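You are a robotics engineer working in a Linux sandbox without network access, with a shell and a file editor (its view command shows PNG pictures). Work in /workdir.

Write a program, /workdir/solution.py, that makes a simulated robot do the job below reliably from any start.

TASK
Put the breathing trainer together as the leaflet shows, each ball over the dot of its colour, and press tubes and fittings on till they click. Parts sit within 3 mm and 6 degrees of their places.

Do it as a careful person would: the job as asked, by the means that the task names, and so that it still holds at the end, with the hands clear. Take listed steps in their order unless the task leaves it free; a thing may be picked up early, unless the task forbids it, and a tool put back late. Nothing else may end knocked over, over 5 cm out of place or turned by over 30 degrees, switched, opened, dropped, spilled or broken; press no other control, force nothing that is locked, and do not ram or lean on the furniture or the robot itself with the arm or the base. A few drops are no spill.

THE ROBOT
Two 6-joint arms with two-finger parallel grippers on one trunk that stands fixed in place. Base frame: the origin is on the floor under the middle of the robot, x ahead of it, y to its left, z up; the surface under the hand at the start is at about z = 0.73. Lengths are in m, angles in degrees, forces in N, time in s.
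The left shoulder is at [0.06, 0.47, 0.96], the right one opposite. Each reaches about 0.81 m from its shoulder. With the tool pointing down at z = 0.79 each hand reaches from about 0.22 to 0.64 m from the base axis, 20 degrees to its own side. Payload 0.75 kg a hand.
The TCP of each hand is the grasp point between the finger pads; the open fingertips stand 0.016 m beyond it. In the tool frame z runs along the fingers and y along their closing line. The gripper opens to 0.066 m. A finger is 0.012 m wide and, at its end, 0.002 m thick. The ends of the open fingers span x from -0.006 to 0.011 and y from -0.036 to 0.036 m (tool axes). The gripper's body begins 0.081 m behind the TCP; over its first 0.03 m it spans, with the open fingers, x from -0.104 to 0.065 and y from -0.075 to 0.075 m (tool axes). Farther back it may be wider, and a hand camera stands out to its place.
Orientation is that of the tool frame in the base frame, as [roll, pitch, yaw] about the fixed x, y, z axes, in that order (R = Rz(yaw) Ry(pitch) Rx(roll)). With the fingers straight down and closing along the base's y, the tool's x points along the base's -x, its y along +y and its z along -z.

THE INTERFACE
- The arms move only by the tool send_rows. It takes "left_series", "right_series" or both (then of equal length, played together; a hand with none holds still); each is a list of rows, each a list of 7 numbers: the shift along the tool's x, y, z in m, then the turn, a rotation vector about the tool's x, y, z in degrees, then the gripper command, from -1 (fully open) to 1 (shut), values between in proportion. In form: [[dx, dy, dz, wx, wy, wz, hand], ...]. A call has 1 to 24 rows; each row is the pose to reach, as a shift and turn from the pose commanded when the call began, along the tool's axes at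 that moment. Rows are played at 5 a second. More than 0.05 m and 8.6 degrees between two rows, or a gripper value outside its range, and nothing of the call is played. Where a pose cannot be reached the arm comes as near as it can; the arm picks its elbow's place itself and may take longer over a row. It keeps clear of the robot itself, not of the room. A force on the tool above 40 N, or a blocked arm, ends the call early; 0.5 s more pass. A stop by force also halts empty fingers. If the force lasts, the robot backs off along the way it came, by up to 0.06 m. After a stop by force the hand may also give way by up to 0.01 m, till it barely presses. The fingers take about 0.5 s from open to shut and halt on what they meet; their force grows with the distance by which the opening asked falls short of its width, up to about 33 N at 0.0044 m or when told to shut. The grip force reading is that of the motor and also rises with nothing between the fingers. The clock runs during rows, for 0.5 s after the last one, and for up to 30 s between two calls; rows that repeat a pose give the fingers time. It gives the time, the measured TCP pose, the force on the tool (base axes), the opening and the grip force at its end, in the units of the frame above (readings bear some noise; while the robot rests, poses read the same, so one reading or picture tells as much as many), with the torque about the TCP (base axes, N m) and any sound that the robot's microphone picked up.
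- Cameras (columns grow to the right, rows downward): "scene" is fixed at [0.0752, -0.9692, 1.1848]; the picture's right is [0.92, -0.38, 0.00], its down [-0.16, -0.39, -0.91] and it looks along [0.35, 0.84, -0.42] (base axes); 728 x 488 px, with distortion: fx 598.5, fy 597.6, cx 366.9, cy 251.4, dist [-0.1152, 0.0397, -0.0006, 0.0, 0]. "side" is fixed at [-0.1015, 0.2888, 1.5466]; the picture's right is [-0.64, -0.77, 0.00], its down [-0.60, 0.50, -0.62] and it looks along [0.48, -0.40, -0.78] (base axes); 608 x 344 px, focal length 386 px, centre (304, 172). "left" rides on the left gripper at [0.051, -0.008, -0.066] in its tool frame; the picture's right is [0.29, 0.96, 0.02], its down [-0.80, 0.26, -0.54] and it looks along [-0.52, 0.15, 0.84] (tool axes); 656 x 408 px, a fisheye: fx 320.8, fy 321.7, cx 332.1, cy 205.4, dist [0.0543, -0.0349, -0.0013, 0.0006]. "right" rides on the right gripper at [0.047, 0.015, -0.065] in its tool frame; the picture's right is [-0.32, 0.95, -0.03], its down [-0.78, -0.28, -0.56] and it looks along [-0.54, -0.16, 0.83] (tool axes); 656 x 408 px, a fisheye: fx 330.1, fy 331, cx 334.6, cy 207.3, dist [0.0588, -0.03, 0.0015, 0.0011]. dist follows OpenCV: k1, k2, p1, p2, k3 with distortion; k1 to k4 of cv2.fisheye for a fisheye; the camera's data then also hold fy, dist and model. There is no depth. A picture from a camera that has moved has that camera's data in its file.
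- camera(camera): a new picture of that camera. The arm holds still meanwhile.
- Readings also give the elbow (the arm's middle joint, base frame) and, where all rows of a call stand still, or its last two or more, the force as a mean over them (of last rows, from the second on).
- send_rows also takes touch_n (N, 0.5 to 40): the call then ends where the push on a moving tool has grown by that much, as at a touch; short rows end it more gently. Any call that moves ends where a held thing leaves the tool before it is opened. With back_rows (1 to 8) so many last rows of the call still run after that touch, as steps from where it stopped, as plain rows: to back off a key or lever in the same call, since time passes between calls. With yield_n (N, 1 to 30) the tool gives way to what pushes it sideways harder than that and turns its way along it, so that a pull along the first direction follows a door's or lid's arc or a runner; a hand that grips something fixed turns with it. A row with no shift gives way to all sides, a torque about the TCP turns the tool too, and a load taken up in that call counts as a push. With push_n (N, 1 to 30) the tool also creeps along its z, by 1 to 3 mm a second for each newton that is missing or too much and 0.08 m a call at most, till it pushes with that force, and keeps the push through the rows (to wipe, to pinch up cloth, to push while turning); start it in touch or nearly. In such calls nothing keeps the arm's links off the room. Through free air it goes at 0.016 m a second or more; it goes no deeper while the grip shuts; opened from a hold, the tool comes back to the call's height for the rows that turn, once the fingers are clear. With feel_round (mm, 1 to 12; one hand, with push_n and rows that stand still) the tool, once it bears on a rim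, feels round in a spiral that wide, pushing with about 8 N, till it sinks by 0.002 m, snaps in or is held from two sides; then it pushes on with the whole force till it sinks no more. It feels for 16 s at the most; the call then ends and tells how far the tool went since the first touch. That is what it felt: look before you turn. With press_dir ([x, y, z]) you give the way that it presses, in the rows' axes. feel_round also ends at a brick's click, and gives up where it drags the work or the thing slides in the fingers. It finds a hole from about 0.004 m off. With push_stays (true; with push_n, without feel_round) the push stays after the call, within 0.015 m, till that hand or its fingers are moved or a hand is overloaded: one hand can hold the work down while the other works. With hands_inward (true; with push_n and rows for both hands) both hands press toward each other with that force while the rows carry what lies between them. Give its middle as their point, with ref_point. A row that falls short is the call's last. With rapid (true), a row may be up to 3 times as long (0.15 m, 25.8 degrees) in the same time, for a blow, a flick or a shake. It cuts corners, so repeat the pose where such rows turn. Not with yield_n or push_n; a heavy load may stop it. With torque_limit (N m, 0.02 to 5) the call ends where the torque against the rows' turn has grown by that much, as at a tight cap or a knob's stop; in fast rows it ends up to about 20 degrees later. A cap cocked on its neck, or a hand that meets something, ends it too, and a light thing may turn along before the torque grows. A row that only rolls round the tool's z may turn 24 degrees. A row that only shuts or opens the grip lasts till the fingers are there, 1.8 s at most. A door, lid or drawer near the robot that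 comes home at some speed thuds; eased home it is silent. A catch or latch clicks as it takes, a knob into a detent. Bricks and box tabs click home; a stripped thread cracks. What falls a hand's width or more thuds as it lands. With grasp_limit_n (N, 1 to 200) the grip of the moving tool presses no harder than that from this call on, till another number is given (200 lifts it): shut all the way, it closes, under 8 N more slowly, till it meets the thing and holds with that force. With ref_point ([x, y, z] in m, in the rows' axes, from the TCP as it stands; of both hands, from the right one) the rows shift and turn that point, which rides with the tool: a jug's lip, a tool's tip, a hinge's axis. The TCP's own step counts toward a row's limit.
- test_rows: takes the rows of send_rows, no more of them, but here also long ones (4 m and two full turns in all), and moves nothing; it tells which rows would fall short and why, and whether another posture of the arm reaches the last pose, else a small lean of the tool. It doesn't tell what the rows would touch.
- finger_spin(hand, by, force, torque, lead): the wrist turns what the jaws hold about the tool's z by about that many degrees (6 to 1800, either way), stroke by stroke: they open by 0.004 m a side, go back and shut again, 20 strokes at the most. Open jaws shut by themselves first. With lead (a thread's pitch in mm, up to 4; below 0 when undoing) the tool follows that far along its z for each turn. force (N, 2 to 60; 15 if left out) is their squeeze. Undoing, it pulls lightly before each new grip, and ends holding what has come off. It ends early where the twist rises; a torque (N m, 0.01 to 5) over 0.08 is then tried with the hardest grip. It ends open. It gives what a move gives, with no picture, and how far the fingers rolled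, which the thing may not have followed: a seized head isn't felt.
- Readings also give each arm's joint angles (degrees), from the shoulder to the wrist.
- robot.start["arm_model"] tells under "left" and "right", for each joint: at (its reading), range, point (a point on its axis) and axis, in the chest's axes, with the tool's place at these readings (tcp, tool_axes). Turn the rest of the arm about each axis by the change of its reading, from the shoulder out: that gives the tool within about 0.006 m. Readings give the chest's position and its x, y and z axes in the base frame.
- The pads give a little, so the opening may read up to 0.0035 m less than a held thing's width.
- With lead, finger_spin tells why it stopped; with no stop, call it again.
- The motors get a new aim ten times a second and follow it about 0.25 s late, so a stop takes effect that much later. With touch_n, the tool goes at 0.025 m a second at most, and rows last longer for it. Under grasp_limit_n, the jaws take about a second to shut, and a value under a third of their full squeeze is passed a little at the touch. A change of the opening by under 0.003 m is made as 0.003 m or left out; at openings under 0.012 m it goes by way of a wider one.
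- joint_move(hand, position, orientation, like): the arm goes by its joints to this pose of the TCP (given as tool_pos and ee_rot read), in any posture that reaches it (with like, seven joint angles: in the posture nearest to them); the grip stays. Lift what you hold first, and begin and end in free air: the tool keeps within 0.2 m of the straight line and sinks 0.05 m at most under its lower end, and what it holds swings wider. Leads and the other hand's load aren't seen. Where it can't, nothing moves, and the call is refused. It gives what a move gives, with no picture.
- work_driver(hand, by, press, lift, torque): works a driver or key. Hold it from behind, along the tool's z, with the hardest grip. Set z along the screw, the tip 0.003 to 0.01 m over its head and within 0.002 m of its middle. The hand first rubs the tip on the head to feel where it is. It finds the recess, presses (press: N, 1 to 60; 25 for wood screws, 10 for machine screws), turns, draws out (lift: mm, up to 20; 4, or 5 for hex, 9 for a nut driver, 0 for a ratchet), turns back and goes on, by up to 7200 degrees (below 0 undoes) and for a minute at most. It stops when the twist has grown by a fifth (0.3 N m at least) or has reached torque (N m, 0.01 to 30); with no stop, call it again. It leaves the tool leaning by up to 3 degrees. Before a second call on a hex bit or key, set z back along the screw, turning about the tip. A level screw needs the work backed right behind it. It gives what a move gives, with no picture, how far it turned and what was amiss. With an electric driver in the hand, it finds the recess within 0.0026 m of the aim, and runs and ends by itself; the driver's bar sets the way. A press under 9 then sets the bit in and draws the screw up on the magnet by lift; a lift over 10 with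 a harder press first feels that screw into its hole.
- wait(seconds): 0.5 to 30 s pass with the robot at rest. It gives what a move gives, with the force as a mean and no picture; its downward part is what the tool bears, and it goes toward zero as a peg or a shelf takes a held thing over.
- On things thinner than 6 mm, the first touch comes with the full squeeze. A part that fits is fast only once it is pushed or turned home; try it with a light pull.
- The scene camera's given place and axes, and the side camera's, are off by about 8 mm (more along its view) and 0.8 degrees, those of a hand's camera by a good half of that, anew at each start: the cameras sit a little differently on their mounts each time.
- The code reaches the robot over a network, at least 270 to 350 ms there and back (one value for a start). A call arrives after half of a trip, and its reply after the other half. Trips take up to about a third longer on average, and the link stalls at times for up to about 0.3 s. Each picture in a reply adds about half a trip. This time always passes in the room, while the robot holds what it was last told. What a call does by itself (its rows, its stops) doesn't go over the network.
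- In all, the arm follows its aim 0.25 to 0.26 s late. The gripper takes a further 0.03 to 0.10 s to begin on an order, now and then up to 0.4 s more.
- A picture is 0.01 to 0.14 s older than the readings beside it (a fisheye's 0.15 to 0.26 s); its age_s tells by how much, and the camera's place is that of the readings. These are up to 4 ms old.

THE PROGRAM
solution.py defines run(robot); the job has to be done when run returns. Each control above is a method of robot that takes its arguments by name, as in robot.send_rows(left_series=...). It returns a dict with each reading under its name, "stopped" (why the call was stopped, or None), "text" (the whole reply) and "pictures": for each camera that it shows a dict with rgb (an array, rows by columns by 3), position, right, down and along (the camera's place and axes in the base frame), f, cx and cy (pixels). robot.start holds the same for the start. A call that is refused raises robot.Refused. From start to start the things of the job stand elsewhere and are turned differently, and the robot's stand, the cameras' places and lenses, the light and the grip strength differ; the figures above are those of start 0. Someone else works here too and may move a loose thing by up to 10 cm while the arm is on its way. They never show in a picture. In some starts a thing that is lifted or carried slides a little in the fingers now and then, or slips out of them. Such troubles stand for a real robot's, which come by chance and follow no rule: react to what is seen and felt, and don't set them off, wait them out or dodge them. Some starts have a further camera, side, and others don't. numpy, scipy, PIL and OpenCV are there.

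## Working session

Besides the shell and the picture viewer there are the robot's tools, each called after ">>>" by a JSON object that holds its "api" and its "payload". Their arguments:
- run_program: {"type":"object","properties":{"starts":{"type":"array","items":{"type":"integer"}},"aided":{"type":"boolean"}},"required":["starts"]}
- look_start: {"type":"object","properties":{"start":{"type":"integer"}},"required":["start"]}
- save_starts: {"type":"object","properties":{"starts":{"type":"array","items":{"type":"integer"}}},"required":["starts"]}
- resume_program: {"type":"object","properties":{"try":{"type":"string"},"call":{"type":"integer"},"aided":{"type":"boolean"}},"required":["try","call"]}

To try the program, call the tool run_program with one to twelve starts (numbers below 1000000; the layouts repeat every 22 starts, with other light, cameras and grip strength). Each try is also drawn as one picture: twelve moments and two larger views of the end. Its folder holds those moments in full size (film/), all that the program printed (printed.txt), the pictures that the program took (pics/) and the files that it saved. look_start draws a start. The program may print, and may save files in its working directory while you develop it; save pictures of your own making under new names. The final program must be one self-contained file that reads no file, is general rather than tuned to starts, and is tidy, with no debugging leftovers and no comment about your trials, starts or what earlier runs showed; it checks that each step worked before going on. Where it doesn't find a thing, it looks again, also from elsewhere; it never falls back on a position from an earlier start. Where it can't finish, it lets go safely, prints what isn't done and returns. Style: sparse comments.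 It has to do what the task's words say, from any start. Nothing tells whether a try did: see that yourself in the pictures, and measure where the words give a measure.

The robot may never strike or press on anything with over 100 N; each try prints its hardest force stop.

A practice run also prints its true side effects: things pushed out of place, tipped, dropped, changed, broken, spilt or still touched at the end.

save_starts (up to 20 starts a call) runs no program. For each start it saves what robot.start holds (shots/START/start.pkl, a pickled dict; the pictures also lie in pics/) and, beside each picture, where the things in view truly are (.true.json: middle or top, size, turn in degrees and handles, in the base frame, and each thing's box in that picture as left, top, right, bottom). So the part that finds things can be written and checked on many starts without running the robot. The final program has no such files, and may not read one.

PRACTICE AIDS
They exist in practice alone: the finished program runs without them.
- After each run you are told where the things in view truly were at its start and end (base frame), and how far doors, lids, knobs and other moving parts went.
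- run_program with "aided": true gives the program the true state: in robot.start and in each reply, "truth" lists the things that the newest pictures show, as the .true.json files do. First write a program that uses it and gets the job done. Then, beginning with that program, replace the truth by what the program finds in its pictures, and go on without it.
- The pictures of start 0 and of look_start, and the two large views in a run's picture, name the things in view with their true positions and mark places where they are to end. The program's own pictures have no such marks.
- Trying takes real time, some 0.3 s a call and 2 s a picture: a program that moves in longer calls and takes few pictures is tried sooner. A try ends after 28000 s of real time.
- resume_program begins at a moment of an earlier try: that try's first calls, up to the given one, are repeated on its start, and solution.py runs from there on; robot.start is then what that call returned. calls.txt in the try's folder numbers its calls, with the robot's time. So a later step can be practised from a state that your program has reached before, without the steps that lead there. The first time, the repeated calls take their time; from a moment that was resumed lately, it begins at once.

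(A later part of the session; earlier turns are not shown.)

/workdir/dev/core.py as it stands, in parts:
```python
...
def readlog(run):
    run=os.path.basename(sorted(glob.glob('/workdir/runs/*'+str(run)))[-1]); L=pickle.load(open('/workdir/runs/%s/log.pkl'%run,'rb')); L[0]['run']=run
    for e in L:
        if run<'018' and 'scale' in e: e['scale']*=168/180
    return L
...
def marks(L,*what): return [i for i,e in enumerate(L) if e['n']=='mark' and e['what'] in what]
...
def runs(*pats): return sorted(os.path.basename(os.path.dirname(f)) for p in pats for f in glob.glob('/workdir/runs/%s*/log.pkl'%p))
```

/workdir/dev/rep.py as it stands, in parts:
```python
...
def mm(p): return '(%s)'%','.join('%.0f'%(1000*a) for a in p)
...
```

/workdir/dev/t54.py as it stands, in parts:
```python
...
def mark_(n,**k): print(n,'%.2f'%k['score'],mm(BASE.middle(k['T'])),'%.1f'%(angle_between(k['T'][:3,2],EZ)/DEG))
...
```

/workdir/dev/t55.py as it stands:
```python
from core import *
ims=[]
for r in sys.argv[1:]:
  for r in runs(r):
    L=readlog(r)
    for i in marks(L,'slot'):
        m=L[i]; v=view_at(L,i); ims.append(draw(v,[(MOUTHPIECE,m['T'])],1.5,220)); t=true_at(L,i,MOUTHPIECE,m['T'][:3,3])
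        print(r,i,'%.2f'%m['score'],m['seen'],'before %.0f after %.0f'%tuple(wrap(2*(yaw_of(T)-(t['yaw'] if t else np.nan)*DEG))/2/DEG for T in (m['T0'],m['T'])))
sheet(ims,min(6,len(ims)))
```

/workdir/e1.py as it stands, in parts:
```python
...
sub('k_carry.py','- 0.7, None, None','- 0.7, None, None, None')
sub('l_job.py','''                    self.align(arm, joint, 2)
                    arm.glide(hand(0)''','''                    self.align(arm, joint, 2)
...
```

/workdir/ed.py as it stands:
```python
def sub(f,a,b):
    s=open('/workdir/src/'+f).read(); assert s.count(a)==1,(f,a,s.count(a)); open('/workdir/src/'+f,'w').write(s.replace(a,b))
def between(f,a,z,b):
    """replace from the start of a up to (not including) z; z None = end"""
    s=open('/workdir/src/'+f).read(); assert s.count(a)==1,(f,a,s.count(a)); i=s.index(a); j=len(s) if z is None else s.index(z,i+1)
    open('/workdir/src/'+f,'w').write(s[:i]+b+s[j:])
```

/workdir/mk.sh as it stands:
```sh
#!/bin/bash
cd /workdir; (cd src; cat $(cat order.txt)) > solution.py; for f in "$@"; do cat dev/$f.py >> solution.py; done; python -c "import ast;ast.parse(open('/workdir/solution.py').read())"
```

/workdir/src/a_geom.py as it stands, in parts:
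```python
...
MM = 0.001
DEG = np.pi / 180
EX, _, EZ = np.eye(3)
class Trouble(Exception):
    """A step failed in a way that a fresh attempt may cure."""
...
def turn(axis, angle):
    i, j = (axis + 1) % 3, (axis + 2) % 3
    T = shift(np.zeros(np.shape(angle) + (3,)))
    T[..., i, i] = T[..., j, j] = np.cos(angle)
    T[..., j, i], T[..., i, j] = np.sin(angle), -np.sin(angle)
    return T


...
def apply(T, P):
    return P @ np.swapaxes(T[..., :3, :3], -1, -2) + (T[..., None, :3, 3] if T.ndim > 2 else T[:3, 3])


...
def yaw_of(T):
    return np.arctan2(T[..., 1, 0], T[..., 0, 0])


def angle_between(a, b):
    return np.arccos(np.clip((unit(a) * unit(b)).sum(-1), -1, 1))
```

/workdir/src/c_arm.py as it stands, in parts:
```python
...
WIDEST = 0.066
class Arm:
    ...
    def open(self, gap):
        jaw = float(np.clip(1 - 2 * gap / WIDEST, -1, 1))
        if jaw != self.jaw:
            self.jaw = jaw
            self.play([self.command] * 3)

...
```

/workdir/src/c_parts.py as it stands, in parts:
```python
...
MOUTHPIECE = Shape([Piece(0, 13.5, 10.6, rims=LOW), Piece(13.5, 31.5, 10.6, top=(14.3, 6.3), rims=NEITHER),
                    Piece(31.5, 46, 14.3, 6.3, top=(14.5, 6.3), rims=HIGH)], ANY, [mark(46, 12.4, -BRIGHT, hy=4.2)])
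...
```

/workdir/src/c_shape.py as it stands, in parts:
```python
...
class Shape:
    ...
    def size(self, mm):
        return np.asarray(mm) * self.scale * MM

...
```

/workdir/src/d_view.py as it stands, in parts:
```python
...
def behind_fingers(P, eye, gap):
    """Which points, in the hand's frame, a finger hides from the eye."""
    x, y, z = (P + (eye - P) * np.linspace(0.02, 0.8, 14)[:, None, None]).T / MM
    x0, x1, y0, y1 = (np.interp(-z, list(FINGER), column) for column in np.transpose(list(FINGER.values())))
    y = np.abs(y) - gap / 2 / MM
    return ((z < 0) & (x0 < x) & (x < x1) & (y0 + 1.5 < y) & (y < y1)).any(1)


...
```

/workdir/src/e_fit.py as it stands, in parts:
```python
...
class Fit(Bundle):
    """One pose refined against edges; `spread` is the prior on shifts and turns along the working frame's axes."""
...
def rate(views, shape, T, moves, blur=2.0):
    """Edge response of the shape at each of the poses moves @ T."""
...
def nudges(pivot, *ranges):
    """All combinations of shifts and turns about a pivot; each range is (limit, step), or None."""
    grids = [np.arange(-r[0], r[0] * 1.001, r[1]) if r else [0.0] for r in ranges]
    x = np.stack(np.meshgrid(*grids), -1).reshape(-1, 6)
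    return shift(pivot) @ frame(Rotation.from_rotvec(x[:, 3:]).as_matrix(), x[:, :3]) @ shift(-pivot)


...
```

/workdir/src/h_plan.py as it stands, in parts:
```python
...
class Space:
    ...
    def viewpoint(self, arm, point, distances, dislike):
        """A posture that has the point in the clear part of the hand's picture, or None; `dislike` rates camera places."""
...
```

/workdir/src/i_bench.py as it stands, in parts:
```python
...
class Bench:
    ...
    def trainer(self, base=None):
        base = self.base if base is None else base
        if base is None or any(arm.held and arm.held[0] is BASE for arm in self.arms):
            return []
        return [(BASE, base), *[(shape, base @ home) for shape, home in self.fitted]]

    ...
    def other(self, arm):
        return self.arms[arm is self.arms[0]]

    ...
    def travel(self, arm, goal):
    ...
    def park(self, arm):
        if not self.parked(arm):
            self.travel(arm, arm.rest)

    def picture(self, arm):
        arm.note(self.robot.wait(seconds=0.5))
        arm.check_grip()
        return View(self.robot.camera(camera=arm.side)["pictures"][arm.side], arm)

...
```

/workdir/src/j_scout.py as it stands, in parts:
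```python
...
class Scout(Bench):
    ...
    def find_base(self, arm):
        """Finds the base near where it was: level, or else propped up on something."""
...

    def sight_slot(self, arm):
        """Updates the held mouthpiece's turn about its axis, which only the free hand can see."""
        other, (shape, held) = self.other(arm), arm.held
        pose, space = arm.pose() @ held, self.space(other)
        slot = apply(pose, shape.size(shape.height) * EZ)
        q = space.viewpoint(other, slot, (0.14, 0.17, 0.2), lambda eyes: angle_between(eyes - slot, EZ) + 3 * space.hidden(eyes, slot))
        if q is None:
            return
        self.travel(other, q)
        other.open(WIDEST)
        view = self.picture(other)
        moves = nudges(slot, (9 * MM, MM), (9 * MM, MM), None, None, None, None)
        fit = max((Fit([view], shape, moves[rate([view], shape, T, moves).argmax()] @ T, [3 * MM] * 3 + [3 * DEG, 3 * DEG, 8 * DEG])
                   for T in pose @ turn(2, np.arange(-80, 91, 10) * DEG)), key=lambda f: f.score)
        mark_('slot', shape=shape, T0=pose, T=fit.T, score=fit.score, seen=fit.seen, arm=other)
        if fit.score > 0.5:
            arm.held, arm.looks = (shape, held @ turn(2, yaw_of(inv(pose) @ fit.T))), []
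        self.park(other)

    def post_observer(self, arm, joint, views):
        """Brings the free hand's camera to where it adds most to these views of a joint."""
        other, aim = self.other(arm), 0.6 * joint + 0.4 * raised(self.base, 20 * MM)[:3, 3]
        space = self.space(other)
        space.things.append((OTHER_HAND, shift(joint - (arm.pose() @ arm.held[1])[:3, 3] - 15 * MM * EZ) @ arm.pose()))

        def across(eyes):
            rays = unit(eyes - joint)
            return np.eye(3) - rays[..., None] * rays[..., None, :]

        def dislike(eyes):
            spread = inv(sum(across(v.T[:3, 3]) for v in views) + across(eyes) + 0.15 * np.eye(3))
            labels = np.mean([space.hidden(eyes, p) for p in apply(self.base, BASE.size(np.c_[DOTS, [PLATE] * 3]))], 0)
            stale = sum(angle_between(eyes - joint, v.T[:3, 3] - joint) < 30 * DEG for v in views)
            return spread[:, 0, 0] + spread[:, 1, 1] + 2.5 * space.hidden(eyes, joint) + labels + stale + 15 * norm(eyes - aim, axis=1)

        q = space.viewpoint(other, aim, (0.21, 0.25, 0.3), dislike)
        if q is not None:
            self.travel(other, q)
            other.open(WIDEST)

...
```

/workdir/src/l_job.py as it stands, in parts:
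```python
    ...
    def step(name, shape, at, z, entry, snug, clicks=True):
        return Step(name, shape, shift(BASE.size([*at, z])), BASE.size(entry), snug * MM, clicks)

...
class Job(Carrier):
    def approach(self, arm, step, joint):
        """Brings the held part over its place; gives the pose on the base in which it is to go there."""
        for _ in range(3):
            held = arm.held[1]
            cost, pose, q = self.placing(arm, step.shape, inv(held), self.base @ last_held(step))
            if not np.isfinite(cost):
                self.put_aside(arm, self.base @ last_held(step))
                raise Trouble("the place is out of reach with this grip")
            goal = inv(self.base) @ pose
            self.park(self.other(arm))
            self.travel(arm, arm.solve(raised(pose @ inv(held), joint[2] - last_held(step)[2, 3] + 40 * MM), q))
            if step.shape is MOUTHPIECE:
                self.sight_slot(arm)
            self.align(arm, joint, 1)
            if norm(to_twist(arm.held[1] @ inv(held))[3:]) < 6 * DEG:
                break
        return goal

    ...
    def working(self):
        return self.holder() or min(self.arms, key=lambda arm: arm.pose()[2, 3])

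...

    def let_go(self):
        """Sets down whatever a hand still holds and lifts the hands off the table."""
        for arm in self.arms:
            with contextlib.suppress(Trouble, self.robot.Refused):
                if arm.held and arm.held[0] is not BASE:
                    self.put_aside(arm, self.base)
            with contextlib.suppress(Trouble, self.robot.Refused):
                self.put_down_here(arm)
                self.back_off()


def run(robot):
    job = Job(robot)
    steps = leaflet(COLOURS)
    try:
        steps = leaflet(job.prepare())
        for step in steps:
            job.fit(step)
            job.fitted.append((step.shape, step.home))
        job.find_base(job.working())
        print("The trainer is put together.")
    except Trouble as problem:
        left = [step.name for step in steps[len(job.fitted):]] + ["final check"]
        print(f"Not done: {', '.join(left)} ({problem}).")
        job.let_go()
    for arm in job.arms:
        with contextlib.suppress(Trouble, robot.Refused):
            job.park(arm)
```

View /workdir/tmp/a.png

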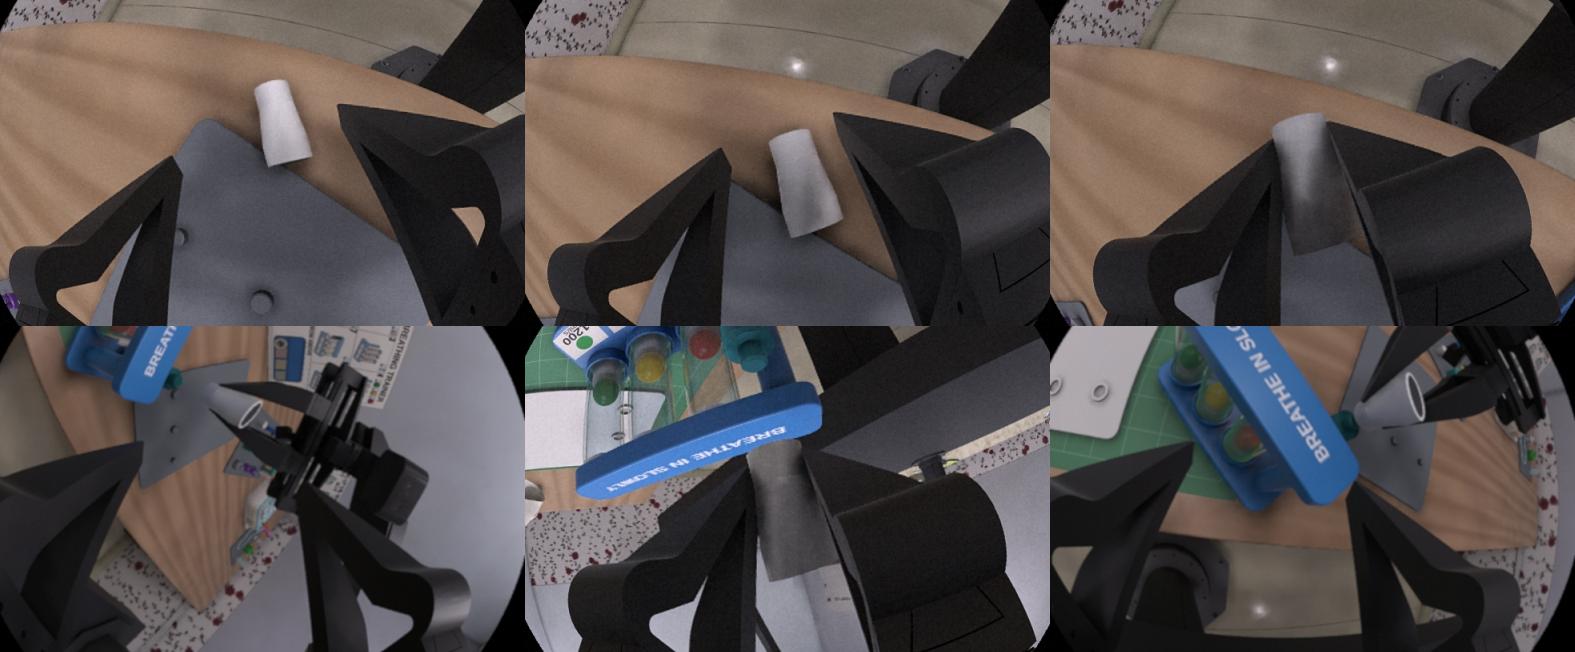

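```bash
cd /workdir; cat > e_.py <<'E'
from ed import *
between('j_scout.py','    def sight_slot(','    def post_observer(','''    def slot_turn(self, arm, pose):
        """How far the mouthpiece is turned about its axis from this pose, as a free hand sees it from above."""
        shape, holder, space, tried, best = MOUTHPIECE, self.other(arm), self.space(arm), [], (0.45, 0.0)
        slot, to_holder = apply(pose, shape.size(shape.height) * EZ), inv(holder.pose())
        pose = to_holder @ pose
        rim = apply(pose, shape.size(shape.pieces[-1].high))
        moves = pose @ nudges(np.zeros(3), (9 * MM, MM), (9 * MM, MM), None, None, None, None) @ inv(pose)

        def dislike(eyes):
            hidden = space.hidden(eyes, slot) + [behind_fingers(rim, eye, holder.gap).mean() for eye in apply(to_holder, eyes)]
            stale = sum(angle_between(eyes - slot, eye - slot) < 25 * DEG for eye in tried)
            return angle_between(eyes - slot, EZ) + 3 * hidden + stale + 8 * norm(eyes - slot, axis=1)

        while len(tried) < 4 and best[0] < 0.62:
            q = space.viewpoint(arm, slot, (0.12, 0.15, 0.18, 0.21), dislike)
            if q is None:
                break
            self.travel(arm, q)
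            arm.open(WIDEST)
            view = self.picture(arm)
            tried.append(view.T[:3, 3])
            view.T, view.gap, view.fingers_hide = to_holder @ view.T, holder.gap, True
            for T in pose @ turn(2, np.arange(-80, 91, 10) * DEG):
                fit = Fit([view], shape, moves[rate([view], shape, T, moves).argmax()] @ T, [3 * MM] * 3 + [4 * DEG] * 3)
                best = max(best, (fit.score, yaw_of(inv(pose) @ fit.T)))
            mark_('slot', shape=shape, T0=inv(to_holder) @ pose, T=inv(to_holder) @ pose @ turn(2, best[1]), score=best[0], seen=len(tried), arm=arm)
        return best[1]

''')
sub('l_job.py','''                self.sight_slot(arm)
''','''                arm.held, arm.looks = (step.shape, held @ turn(2, self.slot_turn(self.other(arm), arm.pose() @ held))), []
                self.park(self.other(arm))
''')
sub('l_job.py','''    def let_go(self):''','''    def inspect(self):
        arm = self.working()
        self.find_base(arm)
        if abs(self.slot_turn(arm, self.trainer()[-1][1])) > 6 * DEG:
            raise Trouble("the mouthpiece sits turned")

    def let_go(self):''')
sub('l_job.py','job.find_base(job.working())','job.inspect()')
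E
python e_.py; ./mk.sh log; python dev/lint.py | tail -3
```

```text
unused globals {'_', 'LABEL', 'DOT', '_time'}
unused attrs {'__getattr__', 'truth'}
unknown attrs {'snug', 'STEPS', 'name', 'entry', 'cost', 'thing', 'CORNERS', '_replace', 'shape', 'home', 'grip'}
```

>>> {"api": "run_program", "payload": {"starts": [301,303,309], "aided": true}}

```text
start 301: the program ran to its end; ended at 1052 s after 623 calls; force stops 0; side effects: none; picture: runs/030_start301/film.png
truly, at the start (base frame, m): breathing trainer base middle [0.454, -0.053, 0.782], turned 48.0 degrees; ball seat middle [0.448, 0.288, 0.735], turned 137.0 degrees; red ball middle [0.328, 0.186, 0.742], turned 17.0 degrees; ball seat middle [0.466, 0.18, 0.741], turned 125.0 degrees; yellow ball middle [0.287, 0.06, 0.736], turned 107.0 degrees; ball seat middle [0.469, 0.104, 0.741], turned 109.0 degrees; green ball middle [0.33, 0.228, 0.742], turned 83.0 degrees; clear tube middle [0.509, 0.255, 0.746], turned -22.0 degrees; clear tube middle [0.423, 0.225, 0.747], turned -63.0 degrees; clear tube middle [0.587, 0.167, 0.745], turned -99.0 degrees; trainer head middle [0.448, -0.382, 0.742], turned 95.0 degrees; round filter middle [0.306, -0.421, 0.749], turned -127.0 degrees; ribbed neck middle [0.333, -0.212, 0.739], turned 89.0 degrees; flat mouthpiece middle [0.384, -0.355, 0.739], turned 0.0 degrees; white tube board middle [0.443, 0.166, 0.731], turned -90.0 degrees; grey fittings board middle [0.412, -0.325, 0.731], turned -87.0 degrees
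truly, at the end (base frame, m): breathing trainer base middle [0.371, -0.043, 0.782], turned 28.0 degrees; ball seat middle [0.34, -0.038, 0.753], turned -44.0 degrees; red ball middle [0.34, -0.038, 0.773], turned -177.0 degrees; ball seat middle [0.418, 0.005, 0.753], turned 154.0 degrees; yellow ball middle [0.379, -0.016, 0.773], turned 33.0 degrees; ball seat middle [0.379, -0.016, 0.753], turned 3.0 degrees; green ball middle [0.418, 0.005, 0.773], turned 22.0 degrees; clear tube middle [0.34, -0.038, 0.791], turned 71.0 degrees; clear tube middle [0.379, -0.017, 0.791], turned 67.0 degrees; clear tube middle [0.418, 0.004, 0.791], turned -169.0 degrees; trainer head middle [0.362, -0.026, 0.843], turned 29.0 degrees; round filter middle [0.333, -0.095, 0.768], turned -129.0 degrees; ribbed neck middle [0.333, -0.095, 0.81], turned -110.0 degrees; flat mouthpiece middle [0.333, -0.095, 0.855], turned -151.0 degrees; felt filter middle [0.535, -0.582, 0.74], turned -45.0 degrees; jet cone middle [0.578, -0.539, 0.749], turned -45.0 degrees
The trainer is put together.

start 303: the program ran to its end; ended at 1115 s after 678 calls; force stops 0; side effects: none; picture: runs/030_start303/film.png
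truly, at the start (base frame, m): breathing trainer base middle [0.529, -0.038, 0.795], turned -19.0 degrees; ball seat middle [0.487, 0.332, 0.748], turned 9.0 degrees; red ball middle [0.569, 0.302, 0.755], turned -60.0 degrees; ball seat middle [0.429, 0.175, 0.754], turned -20.0 degrees; yellow ball middle [0.391, 0.118, 0.755], turned -58.0 degrees; ball seat middle [0.483, 0.097, 0.748], turned 38.0 degrees; green ball middle [0.452, 0.241, 0.755], turned -116.0 degrees; clear tube middle [0.325, 0.377, 0.754], turned -91.0 degrees; clear tube middle [0.345, 0.243, 0.76], turned 85.0 degrees; clear tube middle [0.623, 0.289, 0.754], turned 2.0 degrees; trainer head middle [0.544, -0.355, 0.754], turned 62.0 degrees; round filter middle [0.502, -0.231, 0.762], turned 175.0 degrees; ribbed neck middle [0.391, -0.304, 0.754], turned 142.0 degrees; flat mouthpiece middle [0.337, -0.266, 0.747], turned 130.0 degrees; white tube board middle [0.452, 0.209, 0.744], turned -85.0 degrees; muslin cloth middle [0.563, 0.452, 0.759], its own corners [[0.583, 0.462, 0.737], [0.558, 0.341, 0.737], [0.637, 0.407, 0.737], [0.554, 0.577, 0.737]], 25% lying open
truly, at the end (base frame, m): breathing trainer base middle [0.387, -0.009, 0.795], turned 48.0 degrees; ball seat middle [0.385, 0.019, 0.766], turned 82.0 degrees; red ball middle [0.355, -0.015, 0.786], turned 164.0 degrees; ball seat middle [0.355, -0.015, 0.766], turned 13.0 degrees; yellow ball middle [0.385, 0.019, 0.786], turned -117.0 degrees; ball seat middle [0.415, 0.053, 0.766], turned 70.0 degrees; green ball middle [0.415, 0.053, 0.786], turned 137.0 degrees; clear tube middle [0.385, 0.019, 0.804], turned -169.0 degrees; clear tube middle [0.355, -0.015, 0.804], turned 127.0 degrees; clear tube middle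 [0.415, 0.053, 0.804], turned 123.0 degrees; trainer head middle [0.372, 0.005, 0.858], turned 49.0 degrees; round filter middle [0.368, -0.071, 0.782], turned 73.0 degrees; ribbed neck middle [0.368, -0.071, 0.824], turned -102.0 degrees; flat mouthpiece middle [0.368, -0.071, 0.87], turned 49.0 degrees; muslin cloth middle [0.563, 0.452, 0.759], its own corners [[0.583, 0.462, 0.737], [0.558, 0.341, 0.737], [0.637, 0.407, 0.737], [0.554, 0.577, 0.737]], 25% lying open; knurled air nozzle middle [0.619, -0.453, 0.756], turned -134.0 degrees
The trainer is put together.

start 309: the program ran to its end; ended at 1289 s after 843 calls; force stops 0; side effects: none; picture: runs/030_start309/film.png
truly, at the start (base frame, m): breathing trainer base middle [0.418, -0.034, 0.785], turned 19.0 degrees; ball seat middle [0.368, 0.228, 0.745], turned 24.0 degrees; red ball middle [0.304, 0.143, 0.746], turned 155.0 degrees; ball seat middle [0.415, 0.148, 0.745], turned 105.0 degrees; yellow ball middle [0.352, 0.18, 0.746], turned -33.0 degrees; ball seat middle [0.428, 0.109, 0.745], turned 69.0 degrees; green ball middle [0.256, 0.253, 0.74], turned 84.0 degrees; clear tube middle [0.51, 0.19, 0.75], turned -99.0 degrees; clear tube middle [0.413, 0.349, 0.745], turned -98.0 degrees; clear tube middle [0.565, 0.12, 0.745], turned 26.0 degrees; trainer head middle [0.47, -0.262, 0.746], turned 3.0 degrees; round filter middle [0.353, -0.242, 0.752], turned 145.0 degrees; ribbed neck middle [0.463, -0.42, 0.742], turned -12.0 degrees; flat mouthpiece middle [0.331, -0.358, 0.743], turned -43.0 degrees; white tube board middle [0.403, 0.162, 0.735], turned -86.0 degrees; grey fittings board middle [0.456, -0.3, 0.735], turned -97.0 degrees
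truly, at the end (base frame, m): breathing trainer base middle [0.419, -0.035, 0.785], turned 19.0 degrees; ball seat middle [0.471, 0.004, 0.756], turned -58.0 degrees; red ball middle [0.389, -0.025, 0.776], turned -12.0 degrees; ball seat middle [0.389, -0.025, 0.756], turned 67.0 degrees; yellow ball middle [0.43, -0.011, 0.776], turned 163.0 degrees; ball seat middle [0.43, -0.011, 0.756], turned -122.0 degrees; green ball middle [0.471, 0.004, 0.776], turned -147.0 degrees; clear tube middle [0.472, 0.004, 0.794], turned 68.0 degrees; clear tube middle [0.43, -0.011, 0.794], turned -144.0 degrees; clear tube middle [0.389, -0.025, 0.794], turned -170.0 degrees; trainer head middle [0.412, -0.017, 0.845], turned 20.0 degrees; round filter middle [0.373, -0.079, 0.772], turned 165.0 degrees; ribbed neck middle [0.373, -0.079, 0.812], turned -179.0 degrees; flat mouthpiece middle [0.373, -0.079, 0.856], turned -161.0 degrees; muslin cloth middle [0.52, 0.403, 0.751], its own corners [[0.54, 0.412, 0.729], [0.512, 0.292, 0.729], [0.593, 0.356, 0.729], [0.514, 0.528, 0.729]], 25% lying open; filter cap middle [0.605, -0.562, 0.748], turned -100.0 degrees
The trainer is put together.
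```

```bash
cd /workdir/dev; for s in 301 303 309; do echo "== $s"; python rep.py 030_start$s stuck,aside | grep -v 'as much as was asked' | cut -c1-160 | head -30; done; python t55.py 030; cat > t59.py <<'E'
# fixtures found, and choose costs
from core import *
for r in runs(*sys.argv[1:]):
    L=readlog(r); k=marks(L,'survey')
    if not k: continue
    m=L[k[0]]; print(r,int(r.split('start')[1])%22,[(n,mm(T[:3,3]),'%.0f'%(yaw_of(T)/DEG)) for n,T in m['things']['fixtures'] if n!='OTHER_KIT'][-1],len(m['things']['fixtures']),' '.join('%.1f'%L[i]['cost'] for i in marks(L,'choose')))
E
python t59.py 022 025 026 028 030
```

```text
== 301
278 attempt tube for the red ball 1 the part is no longer there ['fetch', 'pick', 'sight_part']
== 303
820 aside 0.6
830 attempt mouthpiece 1 the place is out of reach with this grip ['insert', 'approach']
915 REFUSED it found no way there; nothing moved
== 309
319 STOPPED stopped in row 5 (left hand): the held thing left the tool; the commanded pose is now the 
320 attempt tube for the yellow ball 1 the part slipped out of the fingers ['fetch', 'pick', 'rise', 'glide', 'play', 'check_grip']
380 STOPPED stopped in row 5 (left hand): the held thing left the tool; the commanded pose is now the 
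381 attempt tube for the yellow ball 2 the part slipped out of the fingers ['fetch', 'pick', 'rise', 'glide', 'play', 'check_grip']
533 stuck 0 TUBE [ 2.1 -0.3 11.2] lean 71
675 attempt green ball 1 the part is no longer there ['fetch', 'pick', 'sight_part']
730 attempt green ball 2 the part is no longer there ['fetch', 'pick', 'sight_part']
779 attempt green ball 3 the part is no longer there ['fetch', 'pick', 'sight_part']
978 attempt neck 1 the part is no longer there ['fetch', 'pick', 'sight_part']
030_start301 854 0.83 1 before 0 after 0
030_start301 901 0.79 1 before -1 after 0
030_start303 813 0.78 1 before -2 after 0
030_start303 903 0.45 1 before -0 after -0
030_start303 909 0.59 2 before -0 after 0
030_start303 913 0.60 3 before -0 after 0
030_start303 920 0.60 4 before -0 after 0
030_start303 973 0.72 1 before -1 after -0
030_start309 1110 0.76 1 before 10 after 1
030_start309 1122 0.80 1 before 1 after 1
030_start309 1173 0.78 1 before 1 after -0
022_start239 19 ('LEAFLET', '(705,-155,866)', '-89') 3 0.7 0.4 0.4 0.3 0.3 1.2 0.5 0.1 0.5 0.0 0.1 1.3 3.0
022_start242 0 ('LEAFLET', '(669,-223,863)', '-88') 3 0.4 0.7 1.7 1.2 1.4 2.1 0.2 0.2 1.7 0.0 0.1 0.1 inf inf inf 1.1 1.8
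022_start245 3 ('LEAFLET', '(755,-92,866)', '-91') 3 1.0 0.7 0.6 0.8 1.3 3.0 1.0 0.5 0.4 0.1 0.1 1.4 inf 1.5 2.1
022_start248 6 ('LEAFLET', '(709,-121,856)', '-92') 3 0.7 0.5 0.5 1.2 1.6 2.2 0.5 0.5 0.5 0.1 0.1 1.2 1.7
022_start249 7 ('LEAFLET', '(644,-270,863)', '-88') 3 0.3 1.1 1.3 1.0 1.1 1.8 5.3 4.9 6.6 6.9 1.3 2.1 1.2 0.4 0.4 0.0 0.1 0.1 4.0 1.1 4.2 1.5
022_start251 9 ('LEAFLET', '(700,-75,867)', '-88') 3 0.5 0.4 0.4 1.2 1.2 2.7 0.4 0.4 0.4 0.1 0.1 2.9 inf 1.8
022_start252 10 ('LEAFLET', '(723,-16,869)', '-93') 3 0.6 0.3 0.1 1.1 1.1 1.3 0.5 0.2 0.2 0.0 0.1 1.1 2.4
022_start253 11 ('LEAFLET', '(736,-177,866)', '-88') 3 0.9 1.2 1.2 1.4 inf 0.0 inf inf inf inf inf inf inf inf
022_start254 12 ('LEAFLET', '(633,-192,860)', '-95') 3 0.4 0.8 1.2 1.2 1.5 2.3 0.5 0.6 1.3 0.0 0.1 1.3 inf inf 1.5
022_start255 13 ('LEAFLET', '(674,-194,862)', '-95') 3 0.6 0.5 0.7 1.2 1.4 1.5 2.8 0.6 0.7 0.5 0.0 0.2 1.5 1.7
025_start253 11 ('LEAFLET', '(737,-177,867)', '-88') 4 0.9 1.2 1.3 1.4 inf 0.0 inf 0.1 0.6 0.1 1.0 0.0 0.1 2.0 1.7
025_start256 14 ('LEAFLET', '(701,32,857)', '-99') 4 0.5 0.4 0.4 1.5 1.9 1.8 0.2 0.2
025_start258 16 ('LEAFLET', '(716,78,872)', '-82') 4 0.4 0.2 0.5 1.6 2.4 0.0 2.5 0.2 0.1 0.1 1.4 0.2 1.0 2.6
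025_start259 17 ('LEAFLET', '(762,-68,871)', '-77') 4 0.3 0.3 0.3 0.3 2.2 2.5 2.7 0.3 0.2 0.2 0.2 0.1 1.4 1.4
025_start260 18 ('LEAFLET', '(713,-24,873)', '-83') 4 0.4 0.3 0.2 1.2 1.2 4.3 5.6 1.2 1.4 0.4 0.3 0.2 0.2 0.1 1.4 1.3 3.0
025_start262 20 ('LEAFLET', '(691,-79,862)', '-96') 4 0.4 0.4 0.4 1.0 1.8 1.4 0.3
025_start263 21 ('LEAFLET', '(698,-70,856)', '-99') 4 0.8 0.7 0.7 1.9 2.1 3.4 0.6 0.5 0.5 0.3 0.1 2.4 1.7
025_start265 1 ('LEAFLET', '(682,5,861)', '-85') 4 0.8 0.6 0.7 1.4 2.4 2.9 0.5 0.4 0.6 0.3 0.1 1.2 1.9
025_start266 2 ('LEAFLET', '(682,-134,869)', '-93') 4 0.6 0.6 0.6 1.3 1.9 2.1 2.2 0.5 0.5 0.5 0.0 0.1 1.1 1.3 1.6
025_start268 4 ('LEAFLET', '(731,-91,867)', '-84') 4 0.4 0.3 0.3 1.2 4.2 1.2 2.5 0.3 0.4 0.5 0.3 0.1 1.3 1.8
026_start256 14 ('LEAFLET', '(702,31,857)', '-99') 4 0.5 0.4 0.5 1.5 2.0 2.1 0.2 0.4 0.5 0.4 0.1 1.3 1.8
026_start259 17 ('LEAFLET', '(762,-69,869)', '-77') 4 0.3 0.3 0.3 2.1 2.2 2.7 0.4 0.2 0.2 0.2 0.1 1.4 1.4
026_start261 19 ('LEAFLET', '(706,-156,866)', '-90') 4 0.7 0.4 0.4 0.3 0.3 1.2 0.5 0.2 0.5 0.0 0.1 1.1 2.8
026_start262 20 ('LEAFLET', '(691,-79,862)', '-96') 4 0.4 0.4 0.4 1.1 1.7 1.3 0.3 0.3 0.4 0.1 0.1 1.2 inf 1.7
026_start264 0 ('LEAFLET', '(672,-224,861)', '-88') 4 0.4 0.7 1.4 1.2 1.4 2.2 0.2 0.2 1.6 0.0 0.1 inf 1.2 1.8
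026_start267 3 ('LEAFLET', '(756,-91,864)', '-91') 4 0.9 0.7 0.7 1.2 1.3 2.9 1.0 0.5 0.4 0.1 0.1 1.3 3.2
026_start269 5 ('LEAFLET', '(646,-176,869)', '-96') 4 0.5 0.3 0.2 1.1 1.3 1.4 0.5 0.4 0.2 0.1 0.1 2.1 2.0
026_start270 6 ('LEAFLET', '(708,-121,857)', '-92') 4 0.7 0.5 0.5 1.2 1.5 1.6 2.2 0.5 0.5 0.5 0.1 0.1 1.1 1.6
026_start272 8 ('LEAFLET', '(608,-179,860)', '-100') 4 0.7 0.4 0.4 1.0 1.2 1.5 0.5 0.2 0.5 0.0 0.1 1.4 1.4
026_start279 15 ('LEAFLET', '(668,-121,857)', '-95') 4 0.5 0.3 0.3 0.4 1.1 1.2 1.2 0.4 0.2 0.4 0.1 0.1 1.2 2.0
028_start271 7 ('LEAFLET', '(643,-271,863)', '-88') 4 0.3 1.2 1.2 0.3 2.1 6.6 1.4 1.1 0.3 0.4 0.4 0.0 0.1 3.4 3.4
028_start273 9 ('LEAFLET', '(700,-74,867)', '-88') 4 0.5 0.4 0.4 1.2 1.2 2.5 0.4 0.5 0.4 0.4 0.1 2.3 inf 1.6
028_start274 10 ('LEAFLET', '(723,-17,869)', '-93') 4 0.3 0.2 0.1 1.1 1.2 1.2 0.3 0.2 0.0 0.1 0.1 1.2 2.1
028_start275 11 ('LEAFLET', '(736,-176,866)', '-88') 4 0.7 1.1 1.2 1.4 inf 1.4 inf 1.4 0.6 0.1 1.0 0.0 0.1 2.1 1.7
028_start276 12 ('LEAFLET', '(633,-191,860)', '-95') 4 0.4 0.8 1.2 1.2 1.2 1.8 0.2 0.9 1.2 0.0 0.1 1.2 inf 1.6
028_start277 13 ('LEAFLET', '(676,-194,860)', '-95') 4 0.6 0.5 0.7 1.2 1.5 2.7 0.6 0.4 0.5 0.0 0.1 1.3 1.7
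028_start278 14 ('LEAFLET', '(701,32,857)', '-99') 4 0.6 0.5 0.4 0.3 1.4 1.8 1.9 0.4 0.2 0.3 0.1 0.1 1.4 inf 1.6
028_start280 16 ('LEAFLET', '(718,80,871)', '-82') 4 0.4 0.2 0.5 1.5 2.2 2.6 0.2 0.2 0.1 0.9 0.1 1.0 2.5
028_start284 20 ('LEAFLET', '(690,-79,861)', '-96') 4 0.4 0.3 0.4 1.0 1.5 1.3 0.2 0.2 0.3 0.1 0.1 1.2 inf 1.7
028_start294 8 ('LEAFLET', '(604,-178,863)', '-99') 4 0.7 0.4 0.4 0.8 1.2 1.6 0.5 0.2 0.5 0.0 0.1 1.5 1.2
030_start301 15 ('LEAFLET', '(673,-123,854)', '-96') 4 0.5 0.3 0.3 1.1 1.2 1.1 1.6 0.4 0.2 0.5 0.1 0.1 1.1 1.7
030_start303 17 ('LEAFLET', '(762,-69,870)', '-77') 4 0.3 0.3 0.3 2.1 2.6 2.7 0.4 0.2 0.2 0.2 0.1 1.4 1.4 0.0
030_start309 1 ('LEAFLET', '(683,6,862)', '-85') 4 0.8 0.6 0.7 1.5 2.4 2.3 2.4 3.1 0.5 0.5 0.6 0.5 1.0 1.3 0.3 0.1 1.3 1.4 2.2
```

```bash
cd /workdir && ls runs | tail -20 && wc -l src/*.py
```

```text
028_start275
028_start276
028_start277
028_start278
028_start280
028_start284
028_start294
029_start300
029_start301
029_start302
029_start303
029_start304
029_start305
029_start306
029_start307
029_start308
029_start309
030_start301
030_start303
030_start309
    85 src/a_geom.py
    57 src/b_kin.py
   226 src/c_arm.py
    46 src/c_parts.py
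   184 src/c_shape.py
    95 src/d_view.py
   149 src/e_fit.py
   114 src/f_calib.py
   188 src/g_find.py
   152 src/h_plan.py
    84 src/i_bench.py
   277 src/j_scout.py
   253 src/k_carry.py
   235 src/l_job.py
  2145 total
```

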